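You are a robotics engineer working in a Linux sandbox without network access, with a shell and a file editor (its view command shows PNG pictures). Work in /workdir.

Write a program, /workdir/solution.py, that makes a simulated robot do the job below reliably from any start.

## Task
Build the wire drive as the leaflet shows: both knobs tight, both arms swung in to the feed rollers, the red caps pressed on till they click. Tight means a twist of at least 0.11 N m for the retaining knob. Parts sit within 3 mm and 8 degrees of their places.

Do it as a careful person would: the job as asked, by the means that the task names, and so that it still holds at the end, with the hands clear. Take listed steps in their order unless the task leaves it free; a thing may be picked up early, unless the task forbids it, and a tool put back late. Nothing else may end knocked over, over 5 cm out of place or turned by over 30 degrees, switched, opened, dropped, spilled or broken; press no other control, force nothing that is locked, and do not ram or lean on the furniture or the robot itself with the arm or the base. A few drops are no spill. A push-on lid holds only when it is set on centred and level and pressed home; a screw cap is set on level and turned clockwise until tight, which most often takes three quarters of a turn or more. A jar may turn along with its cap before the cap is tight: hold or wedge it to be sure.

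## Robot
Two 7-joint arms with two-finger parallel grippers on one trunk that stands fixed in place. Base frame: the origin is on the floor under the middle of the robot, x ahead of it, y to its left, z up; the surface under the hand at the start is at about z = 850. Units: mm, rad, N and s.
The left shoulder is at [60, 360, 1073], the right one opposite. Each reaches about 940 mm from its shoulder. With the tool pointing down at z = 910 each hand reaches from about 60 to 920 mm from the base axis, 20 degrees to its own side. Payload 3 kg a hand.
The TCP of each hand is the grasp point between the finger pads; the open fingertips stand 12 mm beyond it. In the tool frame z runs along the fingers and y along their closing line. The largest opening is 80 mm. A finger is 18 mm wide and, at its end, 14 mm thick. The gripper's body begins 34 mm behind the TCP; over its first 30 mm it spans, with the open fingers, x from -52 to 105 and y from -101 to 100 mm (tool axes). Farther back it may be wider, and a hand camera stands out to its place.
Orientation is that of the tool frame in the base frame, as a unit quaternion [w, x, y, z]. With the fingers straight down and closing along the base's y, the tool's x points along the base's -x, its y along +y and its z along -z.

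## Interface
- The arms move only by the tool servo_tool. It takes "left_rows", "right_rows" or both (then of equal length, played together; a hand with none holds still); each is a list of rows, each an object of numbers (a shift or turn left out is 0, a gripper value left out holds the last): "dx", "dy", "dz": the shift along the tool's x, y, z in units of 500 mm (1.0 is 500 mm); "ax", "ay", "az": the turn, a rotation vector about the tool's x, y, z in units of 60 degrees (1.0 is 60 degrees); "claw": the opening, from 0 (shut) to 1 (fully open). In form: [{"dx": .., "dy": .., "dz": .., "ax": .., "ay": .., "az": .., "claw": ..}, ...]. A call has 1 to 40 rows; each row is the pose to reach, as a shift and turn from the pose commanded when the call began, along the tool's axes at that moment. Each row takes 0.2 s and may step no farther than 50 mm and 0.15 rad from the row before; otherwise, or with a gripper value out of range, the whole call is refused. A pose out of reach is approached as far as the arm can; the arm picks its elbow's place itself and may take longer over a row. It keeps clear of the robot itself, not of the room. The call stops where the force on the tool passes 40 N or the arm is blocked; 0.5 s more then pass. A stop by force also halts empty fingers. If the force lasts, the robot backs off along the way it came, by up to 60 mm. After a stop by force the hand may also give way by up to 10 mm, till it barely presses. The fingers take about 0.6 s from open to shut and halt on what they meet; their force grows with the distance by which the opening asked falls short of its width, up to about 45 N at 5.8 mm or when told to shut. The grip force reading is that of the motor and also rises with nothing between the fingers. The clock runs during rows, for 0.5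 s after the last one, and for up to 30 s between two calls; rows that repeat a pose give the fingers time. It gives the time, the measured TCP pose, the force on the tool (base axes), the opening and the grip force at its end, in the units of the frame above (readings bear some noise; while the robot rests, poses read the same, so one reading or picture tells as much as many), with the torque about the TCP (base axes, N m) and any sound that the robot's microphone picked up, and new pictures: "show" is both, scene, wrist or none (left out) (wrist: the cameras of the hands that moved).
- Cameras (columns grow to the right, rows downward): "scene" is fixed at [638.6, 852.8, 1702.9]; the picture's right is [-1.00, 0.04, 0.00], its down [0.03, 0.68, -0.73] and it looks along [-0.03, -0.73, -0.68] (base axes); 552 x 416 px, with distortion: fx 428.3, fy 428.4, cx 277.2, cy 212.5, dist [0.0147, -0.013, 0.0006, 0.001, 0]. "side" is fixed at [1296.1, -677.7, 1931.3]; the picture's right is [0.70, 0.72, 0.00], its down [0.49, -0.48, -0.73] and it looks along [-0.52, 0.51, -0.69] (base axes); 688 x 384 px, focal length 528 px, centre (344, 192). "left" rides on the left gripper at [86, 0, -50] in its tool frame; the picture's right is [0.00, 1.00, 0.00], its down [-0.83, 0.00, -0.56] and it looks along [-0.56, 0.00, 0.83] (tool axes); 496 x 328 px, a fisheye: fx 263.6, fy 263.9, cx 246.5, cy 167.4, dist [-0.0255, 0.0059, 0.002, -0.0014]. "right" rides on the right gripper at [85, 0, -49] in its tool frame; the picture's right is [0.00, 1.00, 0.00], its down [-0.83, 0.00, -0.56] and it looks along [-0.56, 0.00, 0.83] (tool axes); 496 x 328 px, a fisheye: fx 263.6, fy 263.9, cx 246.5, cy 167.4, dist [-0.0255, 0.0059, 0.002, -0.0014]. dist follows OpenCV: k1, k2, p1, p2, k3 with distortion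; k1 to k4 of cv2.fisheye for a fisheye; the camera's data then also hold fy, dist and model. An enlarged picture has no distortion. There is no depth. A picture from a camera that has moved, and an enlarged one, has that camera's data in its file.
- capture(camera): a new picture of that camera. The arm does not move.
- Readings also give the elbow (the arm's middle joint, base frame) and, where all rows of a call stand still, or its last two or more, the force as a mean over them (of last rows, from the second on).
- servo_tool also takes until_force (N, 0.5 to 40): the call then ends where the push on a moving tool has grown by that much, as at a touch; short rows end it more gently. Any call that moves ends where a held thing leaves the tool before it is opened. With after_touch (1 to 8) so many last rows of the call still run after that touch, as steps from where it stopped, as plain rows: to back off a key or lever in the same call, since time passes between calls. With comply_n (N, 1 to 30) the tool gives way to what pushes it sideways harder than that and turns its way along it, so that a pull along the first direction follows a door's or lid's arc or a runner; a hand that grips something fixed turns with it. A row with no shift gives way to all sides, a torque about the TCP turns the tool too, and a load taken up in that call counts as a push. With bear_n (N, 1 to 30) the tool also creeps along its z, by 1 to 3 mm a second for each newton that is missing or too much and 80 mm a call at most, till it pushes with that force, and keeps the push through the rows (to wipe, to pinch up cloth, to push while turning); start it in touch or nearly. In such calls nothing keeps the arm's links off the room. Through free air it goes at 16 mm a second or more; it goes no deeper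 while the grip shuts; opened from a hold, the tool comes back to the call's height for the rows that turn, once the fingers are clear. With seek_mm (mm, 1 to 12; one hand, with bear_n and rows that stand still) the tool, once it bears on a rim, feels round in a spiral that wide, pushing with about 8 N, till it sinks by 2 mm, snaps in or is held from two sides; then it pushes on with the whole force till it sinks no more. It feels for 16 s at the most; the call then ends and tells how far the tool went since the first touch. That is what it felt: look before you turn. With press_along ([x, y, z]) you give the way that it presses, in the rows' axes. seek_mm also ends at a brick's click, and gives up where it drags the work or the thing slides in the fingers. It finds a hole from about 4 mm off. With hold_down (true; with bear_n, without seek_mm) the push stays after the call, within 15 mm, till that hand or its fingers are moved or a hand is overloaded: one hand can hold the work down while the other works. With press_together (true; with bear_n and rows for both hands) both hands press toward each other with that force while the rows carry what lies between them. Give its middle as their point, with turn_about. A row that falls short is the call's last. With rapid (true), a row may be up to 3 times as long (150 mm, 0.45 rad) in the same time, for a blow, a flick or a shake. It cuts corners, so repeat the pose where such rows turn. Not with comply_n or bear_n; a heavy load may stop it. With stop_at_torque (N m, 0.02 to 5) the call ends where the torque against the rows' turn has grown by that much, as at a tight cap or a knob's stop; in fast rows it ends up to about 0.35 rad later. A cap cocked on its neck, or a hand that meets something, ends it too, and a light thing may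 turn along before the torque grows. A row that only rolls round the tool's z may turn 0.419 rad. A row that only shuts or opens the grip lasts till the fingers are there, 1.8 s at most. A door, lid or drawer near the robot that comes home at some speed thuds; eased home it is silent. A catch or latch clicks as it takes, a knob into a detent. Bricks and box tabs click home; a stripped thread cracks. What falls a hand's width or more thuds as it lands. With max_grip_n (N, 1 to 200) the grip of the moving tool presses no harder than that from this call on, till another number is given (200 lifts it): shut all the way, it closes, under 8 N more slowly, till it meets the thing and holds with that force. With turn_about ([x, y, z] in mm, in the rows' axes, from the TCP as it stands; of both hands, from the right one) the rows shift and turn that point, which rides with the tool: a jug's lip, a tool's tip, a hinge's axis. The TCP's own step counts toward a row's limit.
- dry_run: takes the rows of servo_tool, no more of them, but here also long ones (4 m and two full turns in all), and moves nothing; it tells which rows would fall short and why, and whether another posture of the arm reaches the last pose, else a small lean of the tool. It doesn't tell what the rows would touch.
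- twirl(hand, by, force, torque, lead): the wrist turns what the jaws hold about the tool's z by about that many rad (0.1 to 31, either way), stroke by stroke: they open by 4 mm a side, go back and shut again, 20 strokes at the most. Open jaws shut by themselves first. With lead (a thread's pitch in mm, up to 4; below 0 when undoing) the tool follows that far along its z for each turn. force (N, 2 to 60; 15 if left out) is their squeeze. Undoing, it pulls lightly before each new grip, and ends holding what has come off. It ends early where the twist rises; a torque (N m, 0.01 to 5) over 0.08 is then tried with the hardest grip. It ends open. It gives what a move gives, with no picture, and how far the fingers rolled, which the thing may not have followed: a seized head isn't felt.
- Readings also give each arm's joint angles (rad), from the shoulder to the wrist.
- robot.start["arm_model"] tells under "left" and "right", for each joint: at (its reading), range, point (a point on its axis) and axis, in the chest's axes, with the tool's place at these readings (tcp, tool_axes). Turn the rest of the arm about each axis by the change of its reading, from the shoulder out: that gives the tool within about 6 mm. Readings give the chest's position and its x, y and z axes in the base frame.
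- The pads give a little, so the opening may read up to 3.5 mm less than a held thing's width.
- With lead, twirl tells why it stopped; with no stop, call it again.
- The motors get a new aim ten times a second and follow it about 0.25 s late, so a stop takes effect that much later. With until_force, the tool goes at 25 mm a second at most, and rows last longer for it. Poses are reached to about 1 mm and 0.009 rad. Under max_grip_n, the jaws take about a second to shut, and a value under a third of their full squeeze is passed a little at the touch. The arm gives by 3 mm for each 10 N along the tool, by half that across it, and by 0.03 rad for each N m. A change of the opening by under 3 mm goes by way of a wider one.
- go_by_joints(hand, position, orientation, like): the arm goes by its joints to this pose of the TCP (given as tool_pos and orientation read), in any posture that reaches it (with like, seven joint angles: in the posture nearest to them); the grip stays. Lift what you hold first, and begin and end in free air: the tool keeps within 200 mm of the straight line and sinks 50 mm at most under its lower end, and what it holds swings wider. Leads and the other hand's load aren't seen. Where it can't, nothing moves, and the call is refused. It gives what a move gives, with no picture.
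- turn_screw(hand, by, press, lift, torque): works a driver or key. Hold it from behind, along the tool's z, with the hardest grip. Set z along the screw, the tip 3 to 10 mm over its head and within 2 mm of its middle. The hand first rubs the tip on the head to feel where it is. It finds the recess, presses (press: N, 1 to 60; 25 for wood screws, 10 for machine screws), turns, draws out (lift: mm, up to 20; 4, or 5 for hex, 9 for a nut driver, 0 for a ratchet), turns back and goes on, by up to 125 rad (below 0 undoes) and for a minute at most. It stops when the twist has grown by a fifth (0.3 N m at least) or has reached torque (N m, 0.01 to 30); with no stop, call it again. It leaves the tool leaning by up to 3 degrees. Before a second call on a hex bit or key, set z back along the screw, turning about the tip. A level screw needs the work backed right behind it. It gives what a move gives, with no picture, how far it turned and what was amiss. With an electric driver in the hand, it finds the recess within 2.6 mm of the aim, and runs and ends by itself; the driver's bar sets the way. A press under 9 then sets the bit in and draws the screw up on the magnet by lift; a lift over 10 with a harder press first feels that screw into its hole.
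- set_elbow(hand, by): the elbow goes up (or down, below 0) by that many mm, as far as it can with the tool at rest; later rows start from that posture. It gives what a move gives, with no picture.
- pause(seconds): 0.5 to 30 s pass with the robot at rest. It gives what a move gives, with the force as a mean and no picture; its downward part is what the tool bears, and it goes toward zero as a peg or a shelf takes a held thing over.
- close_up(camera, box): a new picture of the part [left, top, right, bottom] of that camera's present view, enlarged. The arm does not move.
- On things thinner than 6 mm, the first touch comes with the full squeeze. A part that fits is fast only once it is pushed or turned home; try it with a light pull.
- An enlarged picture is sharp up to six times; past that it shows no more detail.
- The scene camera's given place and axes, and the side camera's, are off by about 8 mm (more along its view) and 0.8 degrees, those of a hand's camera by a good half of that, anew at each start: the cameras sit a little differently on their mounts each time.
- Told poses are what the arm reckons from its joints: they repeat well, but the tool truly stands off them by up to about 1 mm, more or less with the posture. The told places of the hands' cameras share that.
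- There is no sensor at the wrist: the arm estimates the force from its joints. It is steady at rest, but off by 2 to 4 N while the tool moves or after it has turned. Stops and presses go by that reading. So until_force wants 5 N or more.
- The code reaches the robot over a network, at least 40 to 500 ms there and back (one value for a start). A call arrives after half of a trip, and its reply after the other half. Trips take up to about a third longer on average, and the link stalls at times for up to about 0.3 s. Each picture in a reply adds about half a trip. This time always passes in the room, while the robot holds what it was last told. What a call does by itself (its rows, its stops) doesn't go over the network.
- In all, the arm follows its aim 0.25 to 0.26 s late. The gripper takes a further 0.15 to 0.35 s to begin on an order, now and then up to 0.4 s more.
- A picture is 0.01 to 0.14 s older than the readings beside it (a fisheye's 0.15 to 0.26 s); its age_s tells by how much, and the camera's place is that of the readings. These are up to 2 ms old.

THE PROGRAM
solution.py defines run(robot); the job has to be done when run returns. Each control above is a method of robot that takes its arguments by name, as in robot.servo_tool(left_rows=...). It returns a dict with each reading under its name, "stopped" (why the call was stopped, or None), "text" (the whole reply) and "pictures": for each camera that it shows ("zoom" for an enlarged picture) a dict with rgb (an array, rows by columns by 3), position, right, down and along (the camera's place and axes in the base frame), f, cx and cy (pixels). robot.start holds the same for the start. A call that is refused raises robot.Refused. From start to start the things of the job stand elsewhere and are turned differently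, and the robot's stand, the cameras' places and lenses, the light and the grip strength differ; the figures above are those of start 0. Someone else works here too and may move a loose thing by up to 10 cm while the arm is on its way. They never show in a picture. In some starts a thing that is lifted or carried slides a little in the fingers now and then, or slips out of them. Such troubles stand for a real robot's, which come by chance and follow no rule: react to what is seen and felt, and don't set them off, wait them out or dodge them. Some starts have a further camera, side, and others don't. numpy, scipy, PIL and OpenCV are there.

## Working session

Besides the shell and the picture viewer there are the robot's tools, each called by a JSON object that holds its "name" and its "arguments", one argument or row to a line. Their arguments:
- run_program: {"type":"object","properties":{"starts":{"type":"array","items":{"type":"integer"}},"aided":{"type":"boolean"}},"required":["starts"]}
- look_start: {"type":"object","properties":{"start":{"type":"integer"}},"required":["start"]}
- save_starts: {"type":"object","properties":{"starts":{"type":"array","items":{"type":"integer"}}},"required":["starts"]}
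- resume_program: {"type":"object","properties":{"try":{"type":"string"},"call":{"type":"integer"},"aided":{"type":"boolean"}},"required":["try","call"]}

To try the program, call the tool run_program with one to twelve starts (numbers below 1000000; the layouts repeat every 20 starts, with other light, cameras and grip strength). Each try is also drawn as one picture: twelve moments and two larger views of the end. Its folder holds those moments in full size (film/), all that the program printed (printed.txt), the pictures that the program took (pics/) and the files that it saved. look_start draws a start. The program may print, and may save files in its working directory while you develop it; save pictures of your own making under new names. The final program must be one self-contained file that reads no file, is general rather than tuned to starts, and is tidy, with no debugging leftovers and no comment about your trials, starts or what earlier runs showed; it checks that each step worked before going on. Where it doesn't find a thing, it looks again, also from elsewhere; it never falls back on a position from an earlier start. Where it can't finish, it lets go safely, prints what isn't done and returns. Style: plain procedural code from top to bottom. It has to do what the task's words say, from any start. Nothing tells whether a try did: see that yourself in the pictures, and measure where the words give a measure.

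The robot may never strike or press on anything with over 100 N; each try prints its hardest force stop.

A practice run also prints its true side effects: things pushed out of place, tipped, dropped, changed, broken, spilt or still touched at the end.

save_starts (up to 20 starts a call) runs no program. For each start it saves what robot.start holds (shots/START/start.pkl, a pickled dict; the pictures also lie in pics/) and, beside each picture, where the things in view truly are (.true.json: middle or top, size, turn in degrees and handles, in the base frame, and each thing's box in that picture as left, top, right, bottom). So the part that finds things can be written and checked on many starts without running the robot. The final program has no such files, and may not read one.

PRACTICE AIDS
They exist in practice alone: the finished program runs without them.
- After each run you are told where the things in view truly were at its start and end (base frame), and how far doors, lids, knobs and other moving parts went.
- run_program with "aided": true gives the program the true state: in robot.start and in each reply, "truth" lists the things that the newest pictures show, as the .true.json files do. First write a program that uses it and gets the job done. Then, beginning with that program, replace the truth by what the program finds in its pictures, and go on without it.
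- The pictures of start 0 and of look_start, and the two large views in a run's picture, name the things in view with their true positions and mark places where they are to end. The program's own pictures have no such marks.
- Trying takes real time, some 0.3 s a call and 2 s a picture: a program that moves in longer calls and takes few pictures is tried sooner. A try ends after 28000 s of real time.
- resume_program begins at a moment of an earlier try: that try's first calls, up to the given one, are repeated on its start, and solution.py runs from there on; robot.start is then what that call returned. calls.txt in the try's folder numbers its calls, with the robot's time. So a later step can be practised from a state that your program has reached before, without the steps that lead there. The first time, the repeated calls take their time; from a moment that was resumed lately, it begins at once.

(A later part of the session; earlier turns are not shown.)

```bash
cd /workdir; cat src/40_fit* src/45_scan*
```

```text
# ---------------------------------------------------------------- fitting shapes to pictures

WEBER = 0.02
recent = {}


def project(pic, points):
    """Pixels and depths of points in an enlarged picture."""
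    v = (points - pic['cam'][:3, 3]) @ pic['cam'][:3, :3]
    depth = np.maximum(v[..., 2], 1.0)
    return v[..., :2] / depth[..., None] * pic['f'] + pic['mid'], depth


def back_project(pic, pixel, z):
    """Where the ray through a pixel meets the level z."""
    ray = pic['cam'][:3, :3] @ np.r_[(np.asarray(pixel) - pic['mid']) / pic['f'], 1]
    return pic['cam'][:3, 3] + ray * (z - pic['cam'][2, 3]) / ray[2]


def gradients(pic, blur):
    """The colour gradient's tensor (xx, xy, yy) at a blur, in units of the picture's faintest clear edge."""
    blur = 2 ** (round(2 * np.log2(max(blur, 0.7))) / 2)
    key = id(pic), blur
    if key not in recent:
        soft = cv2.GaussianBlur(pic['rgb'].astype(np.float32), (0, 0), blur)
        gx, gy = (cv2.Sobel(soft, -1, a, 1 - a, scale=1 / 8) for a in (1, 0))
        tensor = cv2.merge([cv2.transform(a * b, np.full((1, 3), 1 / 3)) for a, b in ((gx, gx), (gx, gy), (gy, gy))])
        noise = np.sqrt(np.percentile(tensor[::3, ::3, 0] + tensor[::3, ::3, 2], 35))
        faint = np.float32(2.0 * noise + 1.0 / np.hypot(blur, 1.0))
        if 'known' in pic:
            faint = (faint + soft.mean(2) * np.float32(WEBER / np.hypot(blur, 1.0)) + np.float32(999) * pic['known'])[..., None]
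        tensor /= faint ** 2
        recent[key] = pic, tensor
    recent[key] = recent.pop(key)
    while len(recent) > 1 and sum(tensor.nbytes for _, tensor in recent.values()) > 6e7:
        del recent[next(iter(recent))]
    return recent[key][1]


def sample(image, pixels):
    pixels = pixels.astype(np.float32)
    return cv2.remap(image, pixels[..., 0], pixels[..., 1], cv2.INTER_LINEAR, borderMode=cv2.BORDER_REPLICATE)


def in_view(shape, T, pic, edges='edges'):
    """The edge samples that a picture should show: points, pixels, depths, normals in the picture, weights."""
    rows, eye = shape[edges], apply(inv(T), pic['cam'][:3, 3])
    to_eye = unit(eye - rows[:, :3])
    a, b = (to_eye * rows[:, 6:9]).sum(1), (to_eye * rows[:, 9:12]).sum(1)
    outline = a * b <= 0
    keep = outline | ((rows[:, 13] == SHARP) & (np.maximum(a, b) > 0.1))
    keep[keep] = ~hidden_by(shape['solids'], rows[keep, :3], eye, shape.get('shrink', 0.6))
    rows, outline = rows[keep], outline[keep]
    points = apply(T, rows[:, :3])
    pixels, depth = project(pic, points)
    along = project(pic, points + 0.1 * rows[:, 3:6] @ T[:3, :3].T)[0] - pixels
    weight = rows[:, 12] * np.minimum(np.linalg.norm(along, axis=1) * depth / pic['f'] / 0.1, 1)
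    weight *= np.where(outline, 1.0, 0.7)
    keep = (pixels > 3).all(1) & (pixels < np.array(pic['rgb'].shape[1::-1]) - 4).all(1)
    keep &= ~hidden_by(pic['screens'], points, pic['cam'][:3, 3], -0.5)
    normals = unit(along)[:, ::-1] * [1, -1]
    return points[keep], pixels[keep], depth[keep], normals[keep], weight[keep]


def find_edges(pic, pixels, normals, reach, blur):
    """For each sample the offset (px) of the likeliest edge along its normal, and how clear that edge is (0 to 1)."""
    step = max(0.5, reach / 12)
    offsets = np.arange(-np.ceil(reach / step) - 1, np.ceil(reach / step) + 2) * step
    tensor = sample(gradients(pic, blur), pixels[:, None] + offsets[None, :, None] * normals[:, None])
    nx, ny = normals[:, :1], normals[:, 1:]
    across = tensor[..., 0] * nx * nx + 2 * tensor[..., 1] * nx * ny + tensor[..., 2] * ny * ny
    lengthwise = tensor[..., 0] + tensor[..., 2] - across
    clear = np.maximum(across - 3 * lengthwise, 0) / (across + 1.0)
    strength = np.sqrt(np.maximum(across, 1e-9))
    left, mid, right = strength[:, :-2], strength[:, 1:-1], strength[:, 2:]
    merit = ((mid > left) & (mid >= right)) * clear[:, 1:-1]
    best = np.argmax(merit * mid ** 0.25 * np.exp(-1.2 * (offsets[1:-1] / reach) ** 2), axis=1)
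    i = np.arange(len(best))
    left, mid, right = left[i, best], mid[i, best], right[i, best]
    fine = np.clip(0.5 * (right - left) / np.maximum(2 * mid - left - right, 1e-6), -0.5, 0.5)
    return offsets[best + 1] + fine * step, merit[i, best]


def match(shape, T, pic, reach, edges='edges'):
    """Compares a posed shape with a picture within reach (mm).

    Gives the points, the way (in space) in which each moves across its edge, its miss (mm), how clear and how
    near its edge is, and the length that it stands for."""
    points, pixels, depth, normals, weight = in_view(shape, T, pic, edges)
    if len(points) < 5:
        return np.zeros((0, 3)), np.zeros((0, 3)), np.zeros(0), np.zeros(0), np.zeros(0)
    per_mm = pic['f'] / np.median(depth)
    reach = max(reach * per_mm, 1.6)
    offset, clear = find_edges(pic, pixels, normals, reach, reach / 3.5)
    slope = -((pixels - pic['mid']) * normals).sum(1) / pic['f']
    across = np.c_[normals, slope] @ pic['cam'][:3, :3].T
    return points, across, offset * depth / pic['f'], clear / (1 + (offset / (0.5 * reach)) ** 4), weight


def fit(shape, T, pics, reaches, prior=None, edges='edges'):
    """Moves a pose until the shape's edges lie on those of the pictures.

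    prior is a pose and a 6 x 6 weight on the shift and turn away from it, both in the base's axes."""
    for reach in reaches:
        stiff, pull = np.diag([0.02] * 3 + [6.0] * 3) / reach ** 2, np.zeros(6)
        for pic in pics:
            points, across, miss, good, weight = match(shape, T, pic, reach, edges)
            J = np.c_[across, np.cross(points - T[:3, 3], across)]
            w = 0.2 * weight * good / (0.25 * reach) ** 2
            stiff, pull = stiff + J.T @ (J * w[:, None]), pull + J.T @ (w * miss)
        if prior is not None:
            stiff = stiff + prior[1]
            pull = pull + prior[1] @ np.r_[prior[0][:3, 3] - T[:3, 3], rotvec(prior[0][:3, :3] @ T[:3, :3].T)]
        change = np.linalg.solve(stiff, pull)
        T = frame(T[:3, 3] + change[:3], rot(change[3:]) @ T[:3, :3])
    return T


def rate(shape, T, pics, reach=0.5, edges='edges'):
    """The share of the expected edges that the pictures show, and their length (mm).

    The direction in which the fewest are found counts for half, so that stripes alone do not pass."""
    found = total = 0.0
    for pic in pics:
        across, _, good, weight = match(shape, T, pic, reach, edges)[1:]
        ways = (across @ pic['cam'][:3, :2] @ np.array([rz(a)[:2, 0] for a in range(0, 180, 15)]).T) ** 4
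        worst = ((good * weight) @ ways / (weight @ ways + 1)).min()
        found, total = found + (good @ weight + worst * weight.sum()) / 2, total + weight.sum()
    return float(found / max(total, 1.0)), float(total)


def merit(shape, T, pics, reach=0.5, edges='edges'):
    """The length of the edges that are found, less a price for each that is expected."""
    share, length = rate(shape, T, pics, reach, edges)
    return (share - 0.2) * length


def is_toothed(shape):
    return 0 < shape['period'] < 90


def refine(shape, start, pics, weight, reach=2.0, finest=0.4):
    """The fit that begins at a pose, first by the rough edges; weight holds it near there."""
    stiffer = weight + is_toothed(shape) * np.diag([0, 0, 0, 1e3, 1e3, 1e3])
    T = fit(shape, start, pics, reach * np.array([1, 0.8, 0.6, 0.5]), (start, stiffer), 'rough')
    if is_toothed(shape):
        spins = [frame(axes=rz(shape['period'] * k / 6)) for k in range(6)]
        spin = max(spins, key=lambda S: merit(shape, T @ S, pics, 1.2))
        T, start = T @ spin, start @ spin
    return fit(shape, T, pics, np.geomspace(1.2, finest, 6), (start, weight))


def best_of(shape, starts, pic, weight, count=4):
    """The best fit from the likeliest of many starts, and the share of its edges found."""
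    first = 'rough'
    if is_toothed(shape):
        first, starts = 'edges', [T @ frame(axes=rz(shape['period'] * k / 4)) for T in starts for k in range(4)]
    fits = []
    for start in sorted(starts, key=lambda T: -merit(shape, T, [pic], 1.2, first))[:count]:
        T = fit(shape, start, [pic], [1.5, 1.2, 0.9], (start, weight), first)
        fits.append(fit(shape, T, [pic], np.geomspace(1.2, 0.35, 6), (start, weight)))
    T = max(fits, key=lambda T: merit(shape, T, [pic], 0.4))
    return T, rate(shape, T, [pic], 0.4)[0]
# ---------------------------------------------------------------- searching pictures for shapes

MARGIN = 90


def from_above(pic, middle, half, pitch):
    """The picture as a camera in its place would take it looking straight down, with maps of the nearness of clear
    edges in twelve directions. The maps have a cell every pitch mm at middle's level, the picture four pixels."""
    view = dict(pic, cam=frame(pic['cam'][:3, 3], np.diag([1.0, -1.0, -1.0])), f=4 * (pic['cam'][2, 3] - middle[2]) / pitch,
                mid=np.zeros(2))
    size = int(8 * half / pitch)
    view['mid'] = size / 2 - project(view, np.asarray(middle, float))[0]
    old, new = (np.array([[p['f'], 0, p['mid'][0]], [0, p['f'], p['mid'][1]], [0, 0, 1]]) @ p['cam'][:3, :3].T for p in (pic, view))
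    warp = new @ np.linalg.inv(old), (size, size)
    view['rgb'] = cv2.warpPerspective(pic['rgb'], *warp, borderMode=cv2.BORDER_REPLICATE)
    inside = cv2.warpPerspective(np.ones(pic['rgb'].shape[:2], np.float32), *warp)
    if 'known' in pic:
        view['known'] = cv2.warpPerspective(pic['known'], *warp)
    xx, xy, yy = cv2.split(gradients(view, 1.4))
    maps = []
    for nx, ny in (rz(15 * k)[:2, 0].astype(np.float32) for k in range(12)):
        across = xx * nx * nx + 2 * xy * nx * ny + yy * ny * ny
        by = np.array([round(ny), round(nx)])
        crest = (across >= np.roll(across, by, (0, 1))) & (across >= np.roll(across, -by, (0, 1)))
        clear = np.maximum(4 * across - 3 * (xx + yy), 0) / (across + 1) * crest
        wide = [cv2.dilate(clear, cv2.getStructuringElement(cv2.MORPH_ELLIPSE, (n, n)))[::4, ::4] for n in (5, 9)]
        maps.append((wide[0] + wide[1]) / 2)
    busy = cv2.blur((xx + yy) / (xx + yy + 1), (5, 5))[::4, ::4]
    maps = np.where(inside[::4, ::4] > 0.9, maps + [busy - 0.25, 0.75 - busy], np.float32(0.28))
    if 'known' in pic:
        maps = np.where(view['known'][::4, ::4] > 0, np.float32(0.3), maps)
    return dict(view, maps=np.pad(maps, ((0, 0), (MARGIN, MARGIN), (MARGIN, MARGIN)), constant_values=0.28))


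def scan(view, shape, poses, spot, half, count):
    """Slides each pose within half (mm) of a spot; gives the count best places as (merit, pose)."""
    rows, eye = shape['pattern'][::len(shape['pattern']) // 300 * 2 + 1], view['cam'][:3, 3]
    poses = frame(spot) @ poses
    eyes = np.einsum('mji,mj->mi', poses[:, :3, :3], eye - poses[:, :3, 3])
    to_eye = unit(eyes[:, None] - rows[:, :3])
    a, b = (to_eye * rows[:, 6:9]).sum(2), (to_eye * rows[:, 9:12]).sum(2)
    which, row = np.nonzero((a * b <= 0) | ((rows[:, 13] != OUTLINE_ONLY) & (np.maximum(a, b) > 0.1)))
    keep = ~hidden_by(shape['solids'], rows[row, :3], eyes[which], 0.6)
    which, row = which[keep], row[keep]
    points, ways = (np.einsum('nij,nj->ni', poses[which, :3, :3], rows[row, i:i + 3]) for i in (0, 3))
    pixels, depth = project(view, points + poses[which, :3, 3])
    along = project(view, points + poses[which, :3, 3] + ways)[0] - pixels
    weight = rows[row, 12] * np.minimum(np.linalg.norm(along, axis=1) * depth / view['f'], 1) * np.where((a * b <= 0)[which, row], 1, 0.6)
    weight = (weight * len(shape['pattern']) / len(rows)).astype(np.float32)
    direction = np.round(np.arctan2(along[:, 0], -along[:, 1]) * 12 / np.pi).astype(int) % 12
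    direction = np.where(rows[row, 13] >= BUSY, rows[row, 13].astype(int), direction)
    pitch = 4 * np.median(depth) / view['f']
    n = int(half / pitch) + 1
    windows = np.lib.stride_tricks.sliding_window_view(view['maps'], (2 * n + 1, 2 * n + 1), (1, 2))
    u, v = np.clip(np.round(pixels / 4).astype(int) + MARGIN - n, 0, windows.shape[1] - 1).T
    starts = np.searchsorted(which, np.arange(len(poses) + 1))
    scores = np.array([np.tensordot(weight[i:j], windows[direction[i:j], v[i:j], u[i:j]], 1) - 0.3 * weight[i:j].sum()
                       for i, j in zip(starts, starts[1:])])
    best, found = scores.max(0), []
    peaks = np.argwhere(best == ndimage.maximum_filter(best, 9))
    for v, u in sorted(map(tuple, peaks), key=lambda p: -best[p])[:count]:
        found.append((float(best[v, u]), shifted(poses[scores[:, v, u].argmax()], [(u - n) * pitch, (n - v) * pitch, 0])))
    return found
```

```bash
cd /workdir; cat src/50_robot* src/55_room* src/60_calibrate*
```

```text
# ---------------------------------------------------------------- the robot

DOWN = np.diag([-1.0, 1.0, -1.0])
SIDE = {'left': 1, 'right': -1}
OTHER = {'left': 'right', 'right': 'left'}
bot = {}


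class Trouble(Exception):
    """A step did not work out; the caller may look again and retry."""


def connect(robot):
    bot.update(robot=robot, reading=robot.start, lens={}, mount={}, heard='')
    for hand in SIDE:
        lens = bot['lens'][hand] = robot.start['pictures'][hand]
        axes = Rotation.from_matrix(np.array([lens['right'], lens['down'], lens['along']], float).T).as_matrix()
        bot['mount'][hand] = inv(tool(hand)) @ frame(lens['position'], axes)


def call(name, **arguments):
    try:
        reply = getattr(bot['robot'], name)(**arguments)
    except bot['robot'].Refused as refusal:
        raise Trouble(f'{name} was refused: {refusal}')
    if 'left_tool_pos' in reply:
        bot['reading'] = reply
    bot['heard'] += ' '.join(line for line in reply['text'].splitlines() if line.startswith('heard'))
    return reply


def tool(hand):
    w, x, y, z = bot['reading'][hand + '_orientation']
    return frame(bot['reading'][hand + '_tool_pos'], Rotation.from_quat([x, y, z, w]).as_matrix())


def gap(hand):
    return bot['reading'][hand + '_finger_gap']


def force(hand):
    return np.array(bot['reading'][hand + '_contact_force'])


def joints(hand):
    return np.array(bot['reading'][hand + '_joint angles'])


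def shoulder(hand):
    return np.add(bot['reading']['chest position'], bot['robot'].start['arm_model'][hand]['point'][0])


def forward(hand, angles):
    """The tool's pose at these joint angles, and each joint's axis and place."""
    model = bot['robot'].start['arm_model'][hand]
    R, t = np.eye(3), np.array(bot['reading']['chest position'], float)
    axes, places = [], []
    for axis, point, turn in zip(np.array(model['axis']), np.array(model['point']), angles - model['at']):
        axes.append(R @ axis)
        places.append(R @ point + t)
        R = R @ rot(axis * turn)
        t = places[-1] - R @ point
    return frame(R @ model['tcp'] + t, R @ np.array(model['tool_axes']).T), np.array(axes), np.array(places)


def solve(hand, goal):
    """Joint angles with the elbow up that put the tool at goal with room to spare, or None."""
    low, high = np.array(bot['robot'].start['arm_model'][hand]['range']).T
    low, high = low + [0.1, 0.1, 0.1, 0.5, 0.1, 0.15, 0.12], high - 0.12
    if norm(goal[:3, 3] - 207 * goal[:3, 2] - shoulder(hand)) > 810:
        return None
    angles = np.array([0, 0, 0, 1.8, 0, 1.3, 0.0])
    for step in range(30):
        T, axes, places = forward(hand, angles)
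        if step < 3:
            level = goal[:3, 0] @ swing(T[:3, 2], goal[:3, 2]) @ T[:3, :2]
            angles[6] += np.arctan2(level[1], level[0]) * np.sign(axes[6] @ T[:3, 2])
            T, axes, places = forward(hand, angles)
        miss = np.r_[goal[:3, 3] - T[:3, 3], 300 * cv2.Rodrigues(goal[:3, :3] @ T[:3, :3].T)[0].ravel()]
        if norm(miss) < 1.5:
            middle = (low[6] + high[6]) / 2
            angles[6] = middle + wrap(angles[6] - middle, 2 * np.pi)
            return angles if low[6] < angles[6] < high[6] else None
        J = np.vstack([np.cross(axes, T[:3, 3] - places).T, 300 * axes.T]) * [1, 1, 0.5, 1, 1, 1, 1]
        change = J.T @ np.linalg.solve(J @ J.T + 400 * np.eye(6), miss * min(1, 250 / norm(miss)))
        angles += change * [1, 1, 0.5, 1, 1, 1, 1]
        angles[:6] = np.clip(angles[:6], low[:6], high[:6])
    return None


def split_turn(hand, goal):
    """The lean (a rotation vector) and the roll about the tool (rad) that lead to goal within the wrist's range."""
    now = tool(hand)[:3, :3]
    lean = swing(now[:, 2], goal[:3, 2])
    level = goal[:3, 0] @ lean @ now[:, :2]
    roll = np.arctan2(level[1], level[0])
    angles = solve(hand, goal) if abs(roll) > 0.8 else None
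    if angles is not None:
        wanted = (angles[6] - joints(hand)[6]) * np.sign(forward(hand, angles)[1][6] @ goal[:3, 2])
        roll = wanted + wrap(roll - wanted, 2 * np.pi)
    return rotvec(lean), roll


def path(hand, goal, speed):
    """Poses, one for each row, on a straight line to goal; speed is in mm a second."""
    start = tool(hand)
    lean, roll = split_turn(hand, goal)
    shift = goal[:3, 3] - start[:3, 3]
    count = int(np.ceil(max(norm(shift) / (0.2 * speed), np.hypot(norm(lean), roll) / min(0.135, speed / 500), 1)))
    steps = np.ones(count) if count < 2 else np.r_[0.5, np.ones(count - 1), 0.45, 0.15]
    return [frame(start[:3, 3] + s * shift, rot(s * lean) @ start[:3, :3] @ rot([0, 0, s * roll]))
            for s in np.cumsum(steps) / steps.sum()]


def play(hand, poses, opening=None, **options):
    """Takes the tool through poses, in as many calls as that needs; ends at a stop."""
    for first in range(0, len(poses), 22 if len(poses) > 26 else 26):
        back, rows = inv(tool(hand)), []
        for pose in poses[first:first + (22 if len(poses) > 26 else 26)]:
            step = back @ pose
            numbers = np.r_[step[:3, 3] / 500, rotvec(step[:3, :3]) / np.radians(60)]
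            rows.append(dict(zip(('dx', 'dy', 'dz', 'ax', 'ay', 'az'), map(float, numbers))))
            if opening is not None:
                rows[-1]['claw'] = float(np.clip(opening / 80, 0, 1))
        reply = call('servo_tool', **{hand + '_rows': rows}, **options)
        if reply['stopped']:
            break
    return reply


def go(hand, goal, speed=220, opening=None, **options):
    """A straight move through free air, with time at its end to come to rest."""
    for _ in range(2):
        reply = play(hand, path(hand, goal, speed) + [goal], opening, **options)
        miss = inv(goal) @ tool(hand)
        if reply['stopped']:
            break
        if norm(miss[:3, 3]) < 4 and norm(rotvec(miss[:3, :3])) < 0.04:
            return
    raise Trouble(f'the {hand} hand did not get there: {reply["stopped"] or "it fell short"}')


def settle(hand, goal, speed=60):
    """A short move that is corrected until the tool reads as wanted."""
    for _ in range(3):
        go(hand, goal, speed)
        if norm(tool(hand)[:3, 3] - goal[:3, 3]) < 0.25:
            break


def feel(hand, goal, push, **options):
    """A slow straight move that ends at a touch; tells whether it did."""
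    return bool(play(hand, path(hand, goal, options.pop('speed', 18)), until_force=push, **options)['stopped'])


def grip(hand, opening, rows=2, **options):
    return play(hand, [tool(hand)] * rows, opening, **options)


def camera(hand):
    return tool(hand) @ bot['mount'][hand]


def aimed(hand, point, away, yaw, tilt, above=5.0):
    """The tool's pose, turned by yaw and tilted by tilt, whose camera has point that far away and so many degrees
    above the middle of its picture. With a tilt of 34 the camera looks straight down."""
    axes = rz(yaw) @ ry(tilt) @ DOWN
    mount = bot['mount'][hand]
    ray = axes @ mount[:3, :3] @ rx(above)[:, 2]
    return frame(np.asarray(point, float) - away * ray - axes @ mount[:3, 3], axes)


def zoom(hand, point, radius):
    """An enlarged picture of a ball of that radius (mm) about a point."""
    lens = bot['lens'][hand]
    v = apply(inv(camera(hand)), point)
    off = np.arctan2(np.hypot(v[0], v[1]), v[2])
    bent = off * (1 + np.polyval(list(lens['dist'])[::-1] + [0], off ** 2))
    middle = lens['f'] * bent * unit(v[:2]) + [lens['cx'], lens['cy']]
    half = max(lens['f'] * np.arctan(radius / norm(v)), 20)
    size = np.array(lens['rgb'].shape[1::-1])
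    corners = np.r_[np.clip(middle - half, 0, size - 30), np.clip(middle + half, 30, size)]
    picture = call('close_up', camera=hand, box=[int(round(c)) for c in corners])['pictures']['zoom']
    return dict(rgb=np.asarray(picture['rgb']), tool=tool(hand), cam=camera(hand), f=picture['f'],
                mid=np.array([picture['cx'], picture['cy']]) - 0.5, screens=moved(finger_solids(gap(hand)), tool(hand)),
                point=np.array(point, float), radius=radius)


def mosaic(hand, point, radius):
    """The same, twice as fine: blended from four enlarged pictures."""
    cam, size = camera(hand), 1000
    v = apply(inv(cam), point)
    f = size / 2 * v[2] / radius
    mid, rgb = size / 2 - f * v[:2] / v[2], 0
    for i, j in itertools.product((-1, 1), (-1, 1)):
        piece = zoom(hand, apply(cam, v + radius / 2 * np.array([i, j, 0])), 0.56 * radius)
        into = np.c_[f / piece['f'] * np.eye(2), mid - f / piece['f'] * piece['mid']]
        columns, rows = (np.clip(0.5 + side * (np.arange(size) - size / 2) / 40, 0, 1) for side in (i, j))
        share = np.outer(rows, columns).astype(np.float32)[..., None]
        rgb = rgb + share * cv2.warpAffine(piece['rgb'], into, (size, size), borderMode=cv2.BORDER_REPLICATE)
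    return dict(piece, rgb=rgb.astype(np.uint8), f=f, mid=mid, point=np.array(point, float), radius=radius)
# ---------------------------------------------------------------- the hand's shape and the room around it

TIP = 12.0
NOMINAL_TABLE = 850.0
world = dict(housing=None, bench=None, boards=[], loose=[], fitted=[], held=None, placed={}, fast=set(), failed=[])


def finger_solids(opening):
    solids = []
    for T in (frame([0, opening / 2, 0]), frame([0, -opening / 2, 0], rz(180))):
        solids += [box([-9, 0, -6], [9, 14.5, TIP], T), box([-10, 9, -16], [10, 21, -6], T), box([-10.5, 11, -34], [10.5, 26.5, -16], T)]
    return solids


def skin(lo, hi, step):
    """Points all over the faces of a box."""
    grid = np.stack(np.meshgrid(*(np.linspace(a, b, int(np.ceil((b - a) / step)) + 1) for a, b in zip(lo, hi))), -1).reshape(-1, 3)
    return grid[((grid == lo) | (grid == hi)).any(1)]


FINGER = np.vstack([skin([-9, 0, -6], [9, 14.5, TIP], 3.7), skin([-10, 9, -15], [10, 20.5, -11], 5),
                    skin([-10.5, 12, -32], [10.5, 26.5, -22], 5.3)])
BODY = np.vstack([skin([-22, -101, -50], [22, 101, -34], 12), skin([-31, -102, -100], [31, 102, -75], 35),
                  skin([-52, -18, -77], [-29, 18, -41], 12), skin([-45, -45, -200], [45, 45, -107], 45),
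                  apply(frame([89, 0, -64], ry(-34)), skin([-13, -13, -13], [13, 13, 13], 13)), [[65, 0, -70], [45, 0, -80]]])


def finger_points(opening):
    one = FINGER + [0, opening / 2, 0]
    return np.vstack([one, one * [1, -1, 1]])


def table_level():
    return NOMINAL_TABLE if world['housing'] is None else world['housing'][2, 3] - PLATE_HEIGHT


def solids_of(part):
    return moved(SHAPES[part['kind']]['solids'], part['T'])


def middle_of(part):
    return apply(part['T'], SHAPES[part['kind']]['middle'])


def seat_of(site):
    return world['housing'] @ site['seat']


def move_housing(T):
    for part in world['fitted']:
        part['T'] = T @ inv(world['housing']) @ part['T']
    world['housing'] = T


def obstacles(without=None):
    """All that the hand must keep off: table, housing, boards, parts, and the tackle round the working area."""
    on_table = frame([*world['bench'][:2, 3], table_level()], world['bench'][:3, :3])
    solids = [box([-900, -1500, -99], [900, 1500, 0], on_table), box([222, -1500, 0], [900, 1500, 45], on_table),
              box([245, -220, 0], [900, -40, 100], on_table), box([-900, 472, 0], [900, 1500, 22], on_table),
              box([-900, 555, 0], [900, 1500, 130], on_table)] + moved(HOUSING['solids'], world['housing'])
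    for T in world['boards']:
        solids += moved(BOARD['solids'], T)
    for part in world['loose'] + world['fitted']:
        if part is not without:
            solids += solids_of(part)
    return solids


def near(solids, point, reach):
    return [solid for solid in solids if distance([solid], np.array([point]))[0] < reach]


def room_for(T, opening, solids):
    """How much room (mm) the hand has at a pose; its body asks for 4 mm more than its fingers do."""
    return min(distance(solids, apply(T, finger_points(opening))).min(), distance(solids, apply(T, BODY)).min() - 4)


def backed(T, by):
    """The pose T drawn back along the tool."""
    return T @ frame([0, 0, -by])


def travel(hand, goal, opening=None):
    """Goes up, across above everything on the table, and down to goal."""
    start = tool(hand)
    droop = max(-(BODY @ T[2, :3]).min() for T in [start] + path(hand, goal, 400))
    level = table_level() + 135 + max(droop + 10, 0)
    ends = [frame([*T[:2, 3], max(T[2, 3], level)], T[:3, :3]) for T in (start, goal)]
    if norm(goal[:2, 3] - start[:2, 3]) > 8 or norm(rotvec(goal[:3, :3] @ start[:3, :3].T)) > 0.15:
        if ends[0][2, 3] > start[2, 3] + 3:
            go(hand, ends[0], 120)
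        if ends[1][2, 3] > goal[2, 3] + 3:
            go(hand, ends[1], opening=opening)
    go(hand, goal, opening=opening)


def park(hand):
    """Takes a hand out of the other's way, back into its easy posture."""
    home = frame([400, 390 * SIDE[hand], 1200], DOWN)
    if norm(tool(hand)[:3, 3] - home[:3, 3]) > 20:
        if tool(hand)[2, 3] < 1080:
            go(hand, shifted(tool(hand), [0, 0, 60]), 120)
        go(hand, home)
# ---------------------------------------------------------------- the housing, and the hand cameras' true mounts

def bearing(hand, point):
    return heading(np.asarray(point)[:2] - shoulder(hand)[:2])


def aim_at(hand, point, away, turn=0, tilt=15):
    """Takes the camera to a point, turned so far from the arm's bearing or as near to that as it can."""
    park(OTHER[hand])
    solids = obstacles() if world['housing'] is not None else []
    for more_turn, more_tilt in (0, 0), (0, -15), (-45, 0), (45, 0), (-90, 0), (-90, -15), (-180, 0), (-180, -20), (0, -30):
        view = aimed(hand, point, away, bearing(hand, point) + turn + more_turn, tilt + more_tilt)
        if solve(hand, view) is not None and room_for(view, 80, solids) > 20:
            return travel(hand, view, 80)
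    raise Trouble(f'the {hand} camera cannot get to {np.round(point[:2])}')


def look(hand, point, radius, *view):
    aim_at(hand, point, *view)
    return (mosaic if 100 < radius < 200 else zoom)(hand, point, radius)


def find_housing(first_turn=0):
    """The housing's rough pose, from the first of several views that shows it."""
    poses = np.array([frame(axes=rz(yaw)) for yaw in range(0, 360, 3)])
    views = ('left', 610, 20), ('right', 610, -20), ('left', 610, 260), ('right', 610, -260), ('left', 440, 20), ('right', 780, -20)
    for turn, (hand, x, y) in itertools.product((first_turn, first_turn - 60), views):
        spot, fits = np.array([x, y, table_level() + PLATE_HEIGHT]), []
        with contextlib.suppress(Trouble):
            pic = look(hand, spot, 250, 380, turn, 12)
            for _, T in scan(from_above(pic, spot, 330, 3), HOUSING, poses, spot, 220, 4):
                for start in T, turned(T, rz(180)):
                    fits.append(fit(HOUSING, start, [pic], [8, 6, 5, 4, 3, 2, 2], (start, np.diag([0, 0, 0, 1e5, 1e5, 0])), 'rough'))
            T = max(fits, key=lambda T: merit(HOUSING, T, [pic], 1.5, 'rough'))
            if merit(HOUSING, T, [pic], 1.5, 'rough') > 330:
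                return frame(T[:3, 3], rz(heading(T[:3, 0])))
    raise Trouble('the housing is not in sight')


def solve_mount(hand, pics, plate_level=None):
    """Finds the mount and the housing's place with which all pictures of the housing agree."""
    told, start = bot['mount'][hand], world['housing']

    def unpack(x):
        return told @ frame(x[:3], rot(x[3:6])), turned(shifted(start, x[6:9]), rot([0, 0, x[9]]))

    def misses(x, seen):
        mount, housing = unpack(x)
        rows = [w * (((apply(inv(T @ mount) @ housing, on_housing) - in_camera) * across).sum(1) - miss)
                for T, on_housing, in_camera, across, miss, w in seen]
        return np.concatenate(rows + [0.01 * x[:3], x[3:6], [0 if plate_level is None else 2 * (housing[2, 3] - plate_level)]])

    x = np.zeros(10)
    for reaches, edges, spread in (([14, 12, 10, 8, 6, 4, 3, 2], 'rough', (-12, 0, 12)), ([6, 4, 3, 2, 1.5], 'rough', (0,)),
                                   ([1.5, 1, 0.7], 'edges', (0,)), ([1, 0.7], 'edges', (0,))):
        mount, housing = unpack(x)
        seen = []
        for pic in pics:
            pic['cam'] = pic['tool'] @ mount
            fits = [fit(HOUSING, shifted(housing, [dx, dy, 0]), [pic], reaches, edges=edges) for dx in spread for dy in spread]
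            T = max(fits, key=lambda T: merit(HOUSING, T, [pic], reaches[-1], edges))
            points, across, miss, good, weight = match(HOUSING, T, pic, reaches[-1], edges)
            seen.append((pic['tool'], apply(inv(T), points), apply(inv(pic['cam']), points), across @ pic['cam'][:3, :3], miss,
                         np.sqrt(good * weight / max(good @ weight, 1))))
        best = least_squares(misses, x, x_scale=[1, 1, 1, 0.005, 0.005, 0.005, 1, 1, 1, 0.005], args=(seen,))
        x = best.x
    if np.sqrt(2 * best.cost / len(pics)) > 0.6:
        raise Trouble(f'the pictures of the {hand} hand do not agree')
    bot['mount'][hand], world['housing'] = unpack(x)


def calibrate(hand, turn):
    """Looks at the housing from all round and touches its plate."""
    park(OTHER[hand])
    middle, pics = world['housing'][:3, 3], []
    ahead = bearing(hand, middle) + turn
    for yaw, tilt, lean, aside in ((90, 5, 0, 0), (90, 5, 25, 0), (0, 8, 0, -75), (0, 8, 0, 75), (-90, 5, 25, 0),
                                   (-90, 5, 0, -75), (-180, 5, 0, 0), (-180, 34, 0, 0)):
        view = turned(aimed(hand, middle, 235, ahead + yaw, tilt), rz(ahead) @ ry(-lean) @ rz(-ahead), middle) @ frame([0, aside, 0])
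        if solve(hand, view) is not None:
            (go if pics else travel)(hand, view, opening=80)
            pics.append(zoom(hand, middle, 140))
    solve_mount(hand, pics)
    spot = frame(apply(world['housing'], [-48, (75 + turn / 3) * SIDE[hand], TIP]), rz(ahead - 90) @ DOWN)
    travel(hand, shifted(spot, [0, 0, 45]), 0)
    go(hand, shifted(spot, [0, 0, 8]), 60)
    if not feel(hand, shifted(spot, [0, 0, -7]), 5, speed=8):
        raise Trouble('the plate was not felt')
    level = tool(hand)[2, 3] - TIP
    go(hand, shifted(spot, [0, 0, 90]), 120, 80)
    solve_mount(hand, pics, level)


def get_bearings():
    """Finds the housing and calibrates both cameras on it."""
    for attempt in range(4):
        try:
            world['housing'] = world['bench'] = find_housing(-30 * attempt)
            for hand in SIDE:
                calibrate(hand, 12 * attempt)
            world['bench'] = world['housing']
            return
        except Trouble as trouble:
            print(f'cameras: {trouble}')
    raise Trouble('the cameras could not be calibrated')
```

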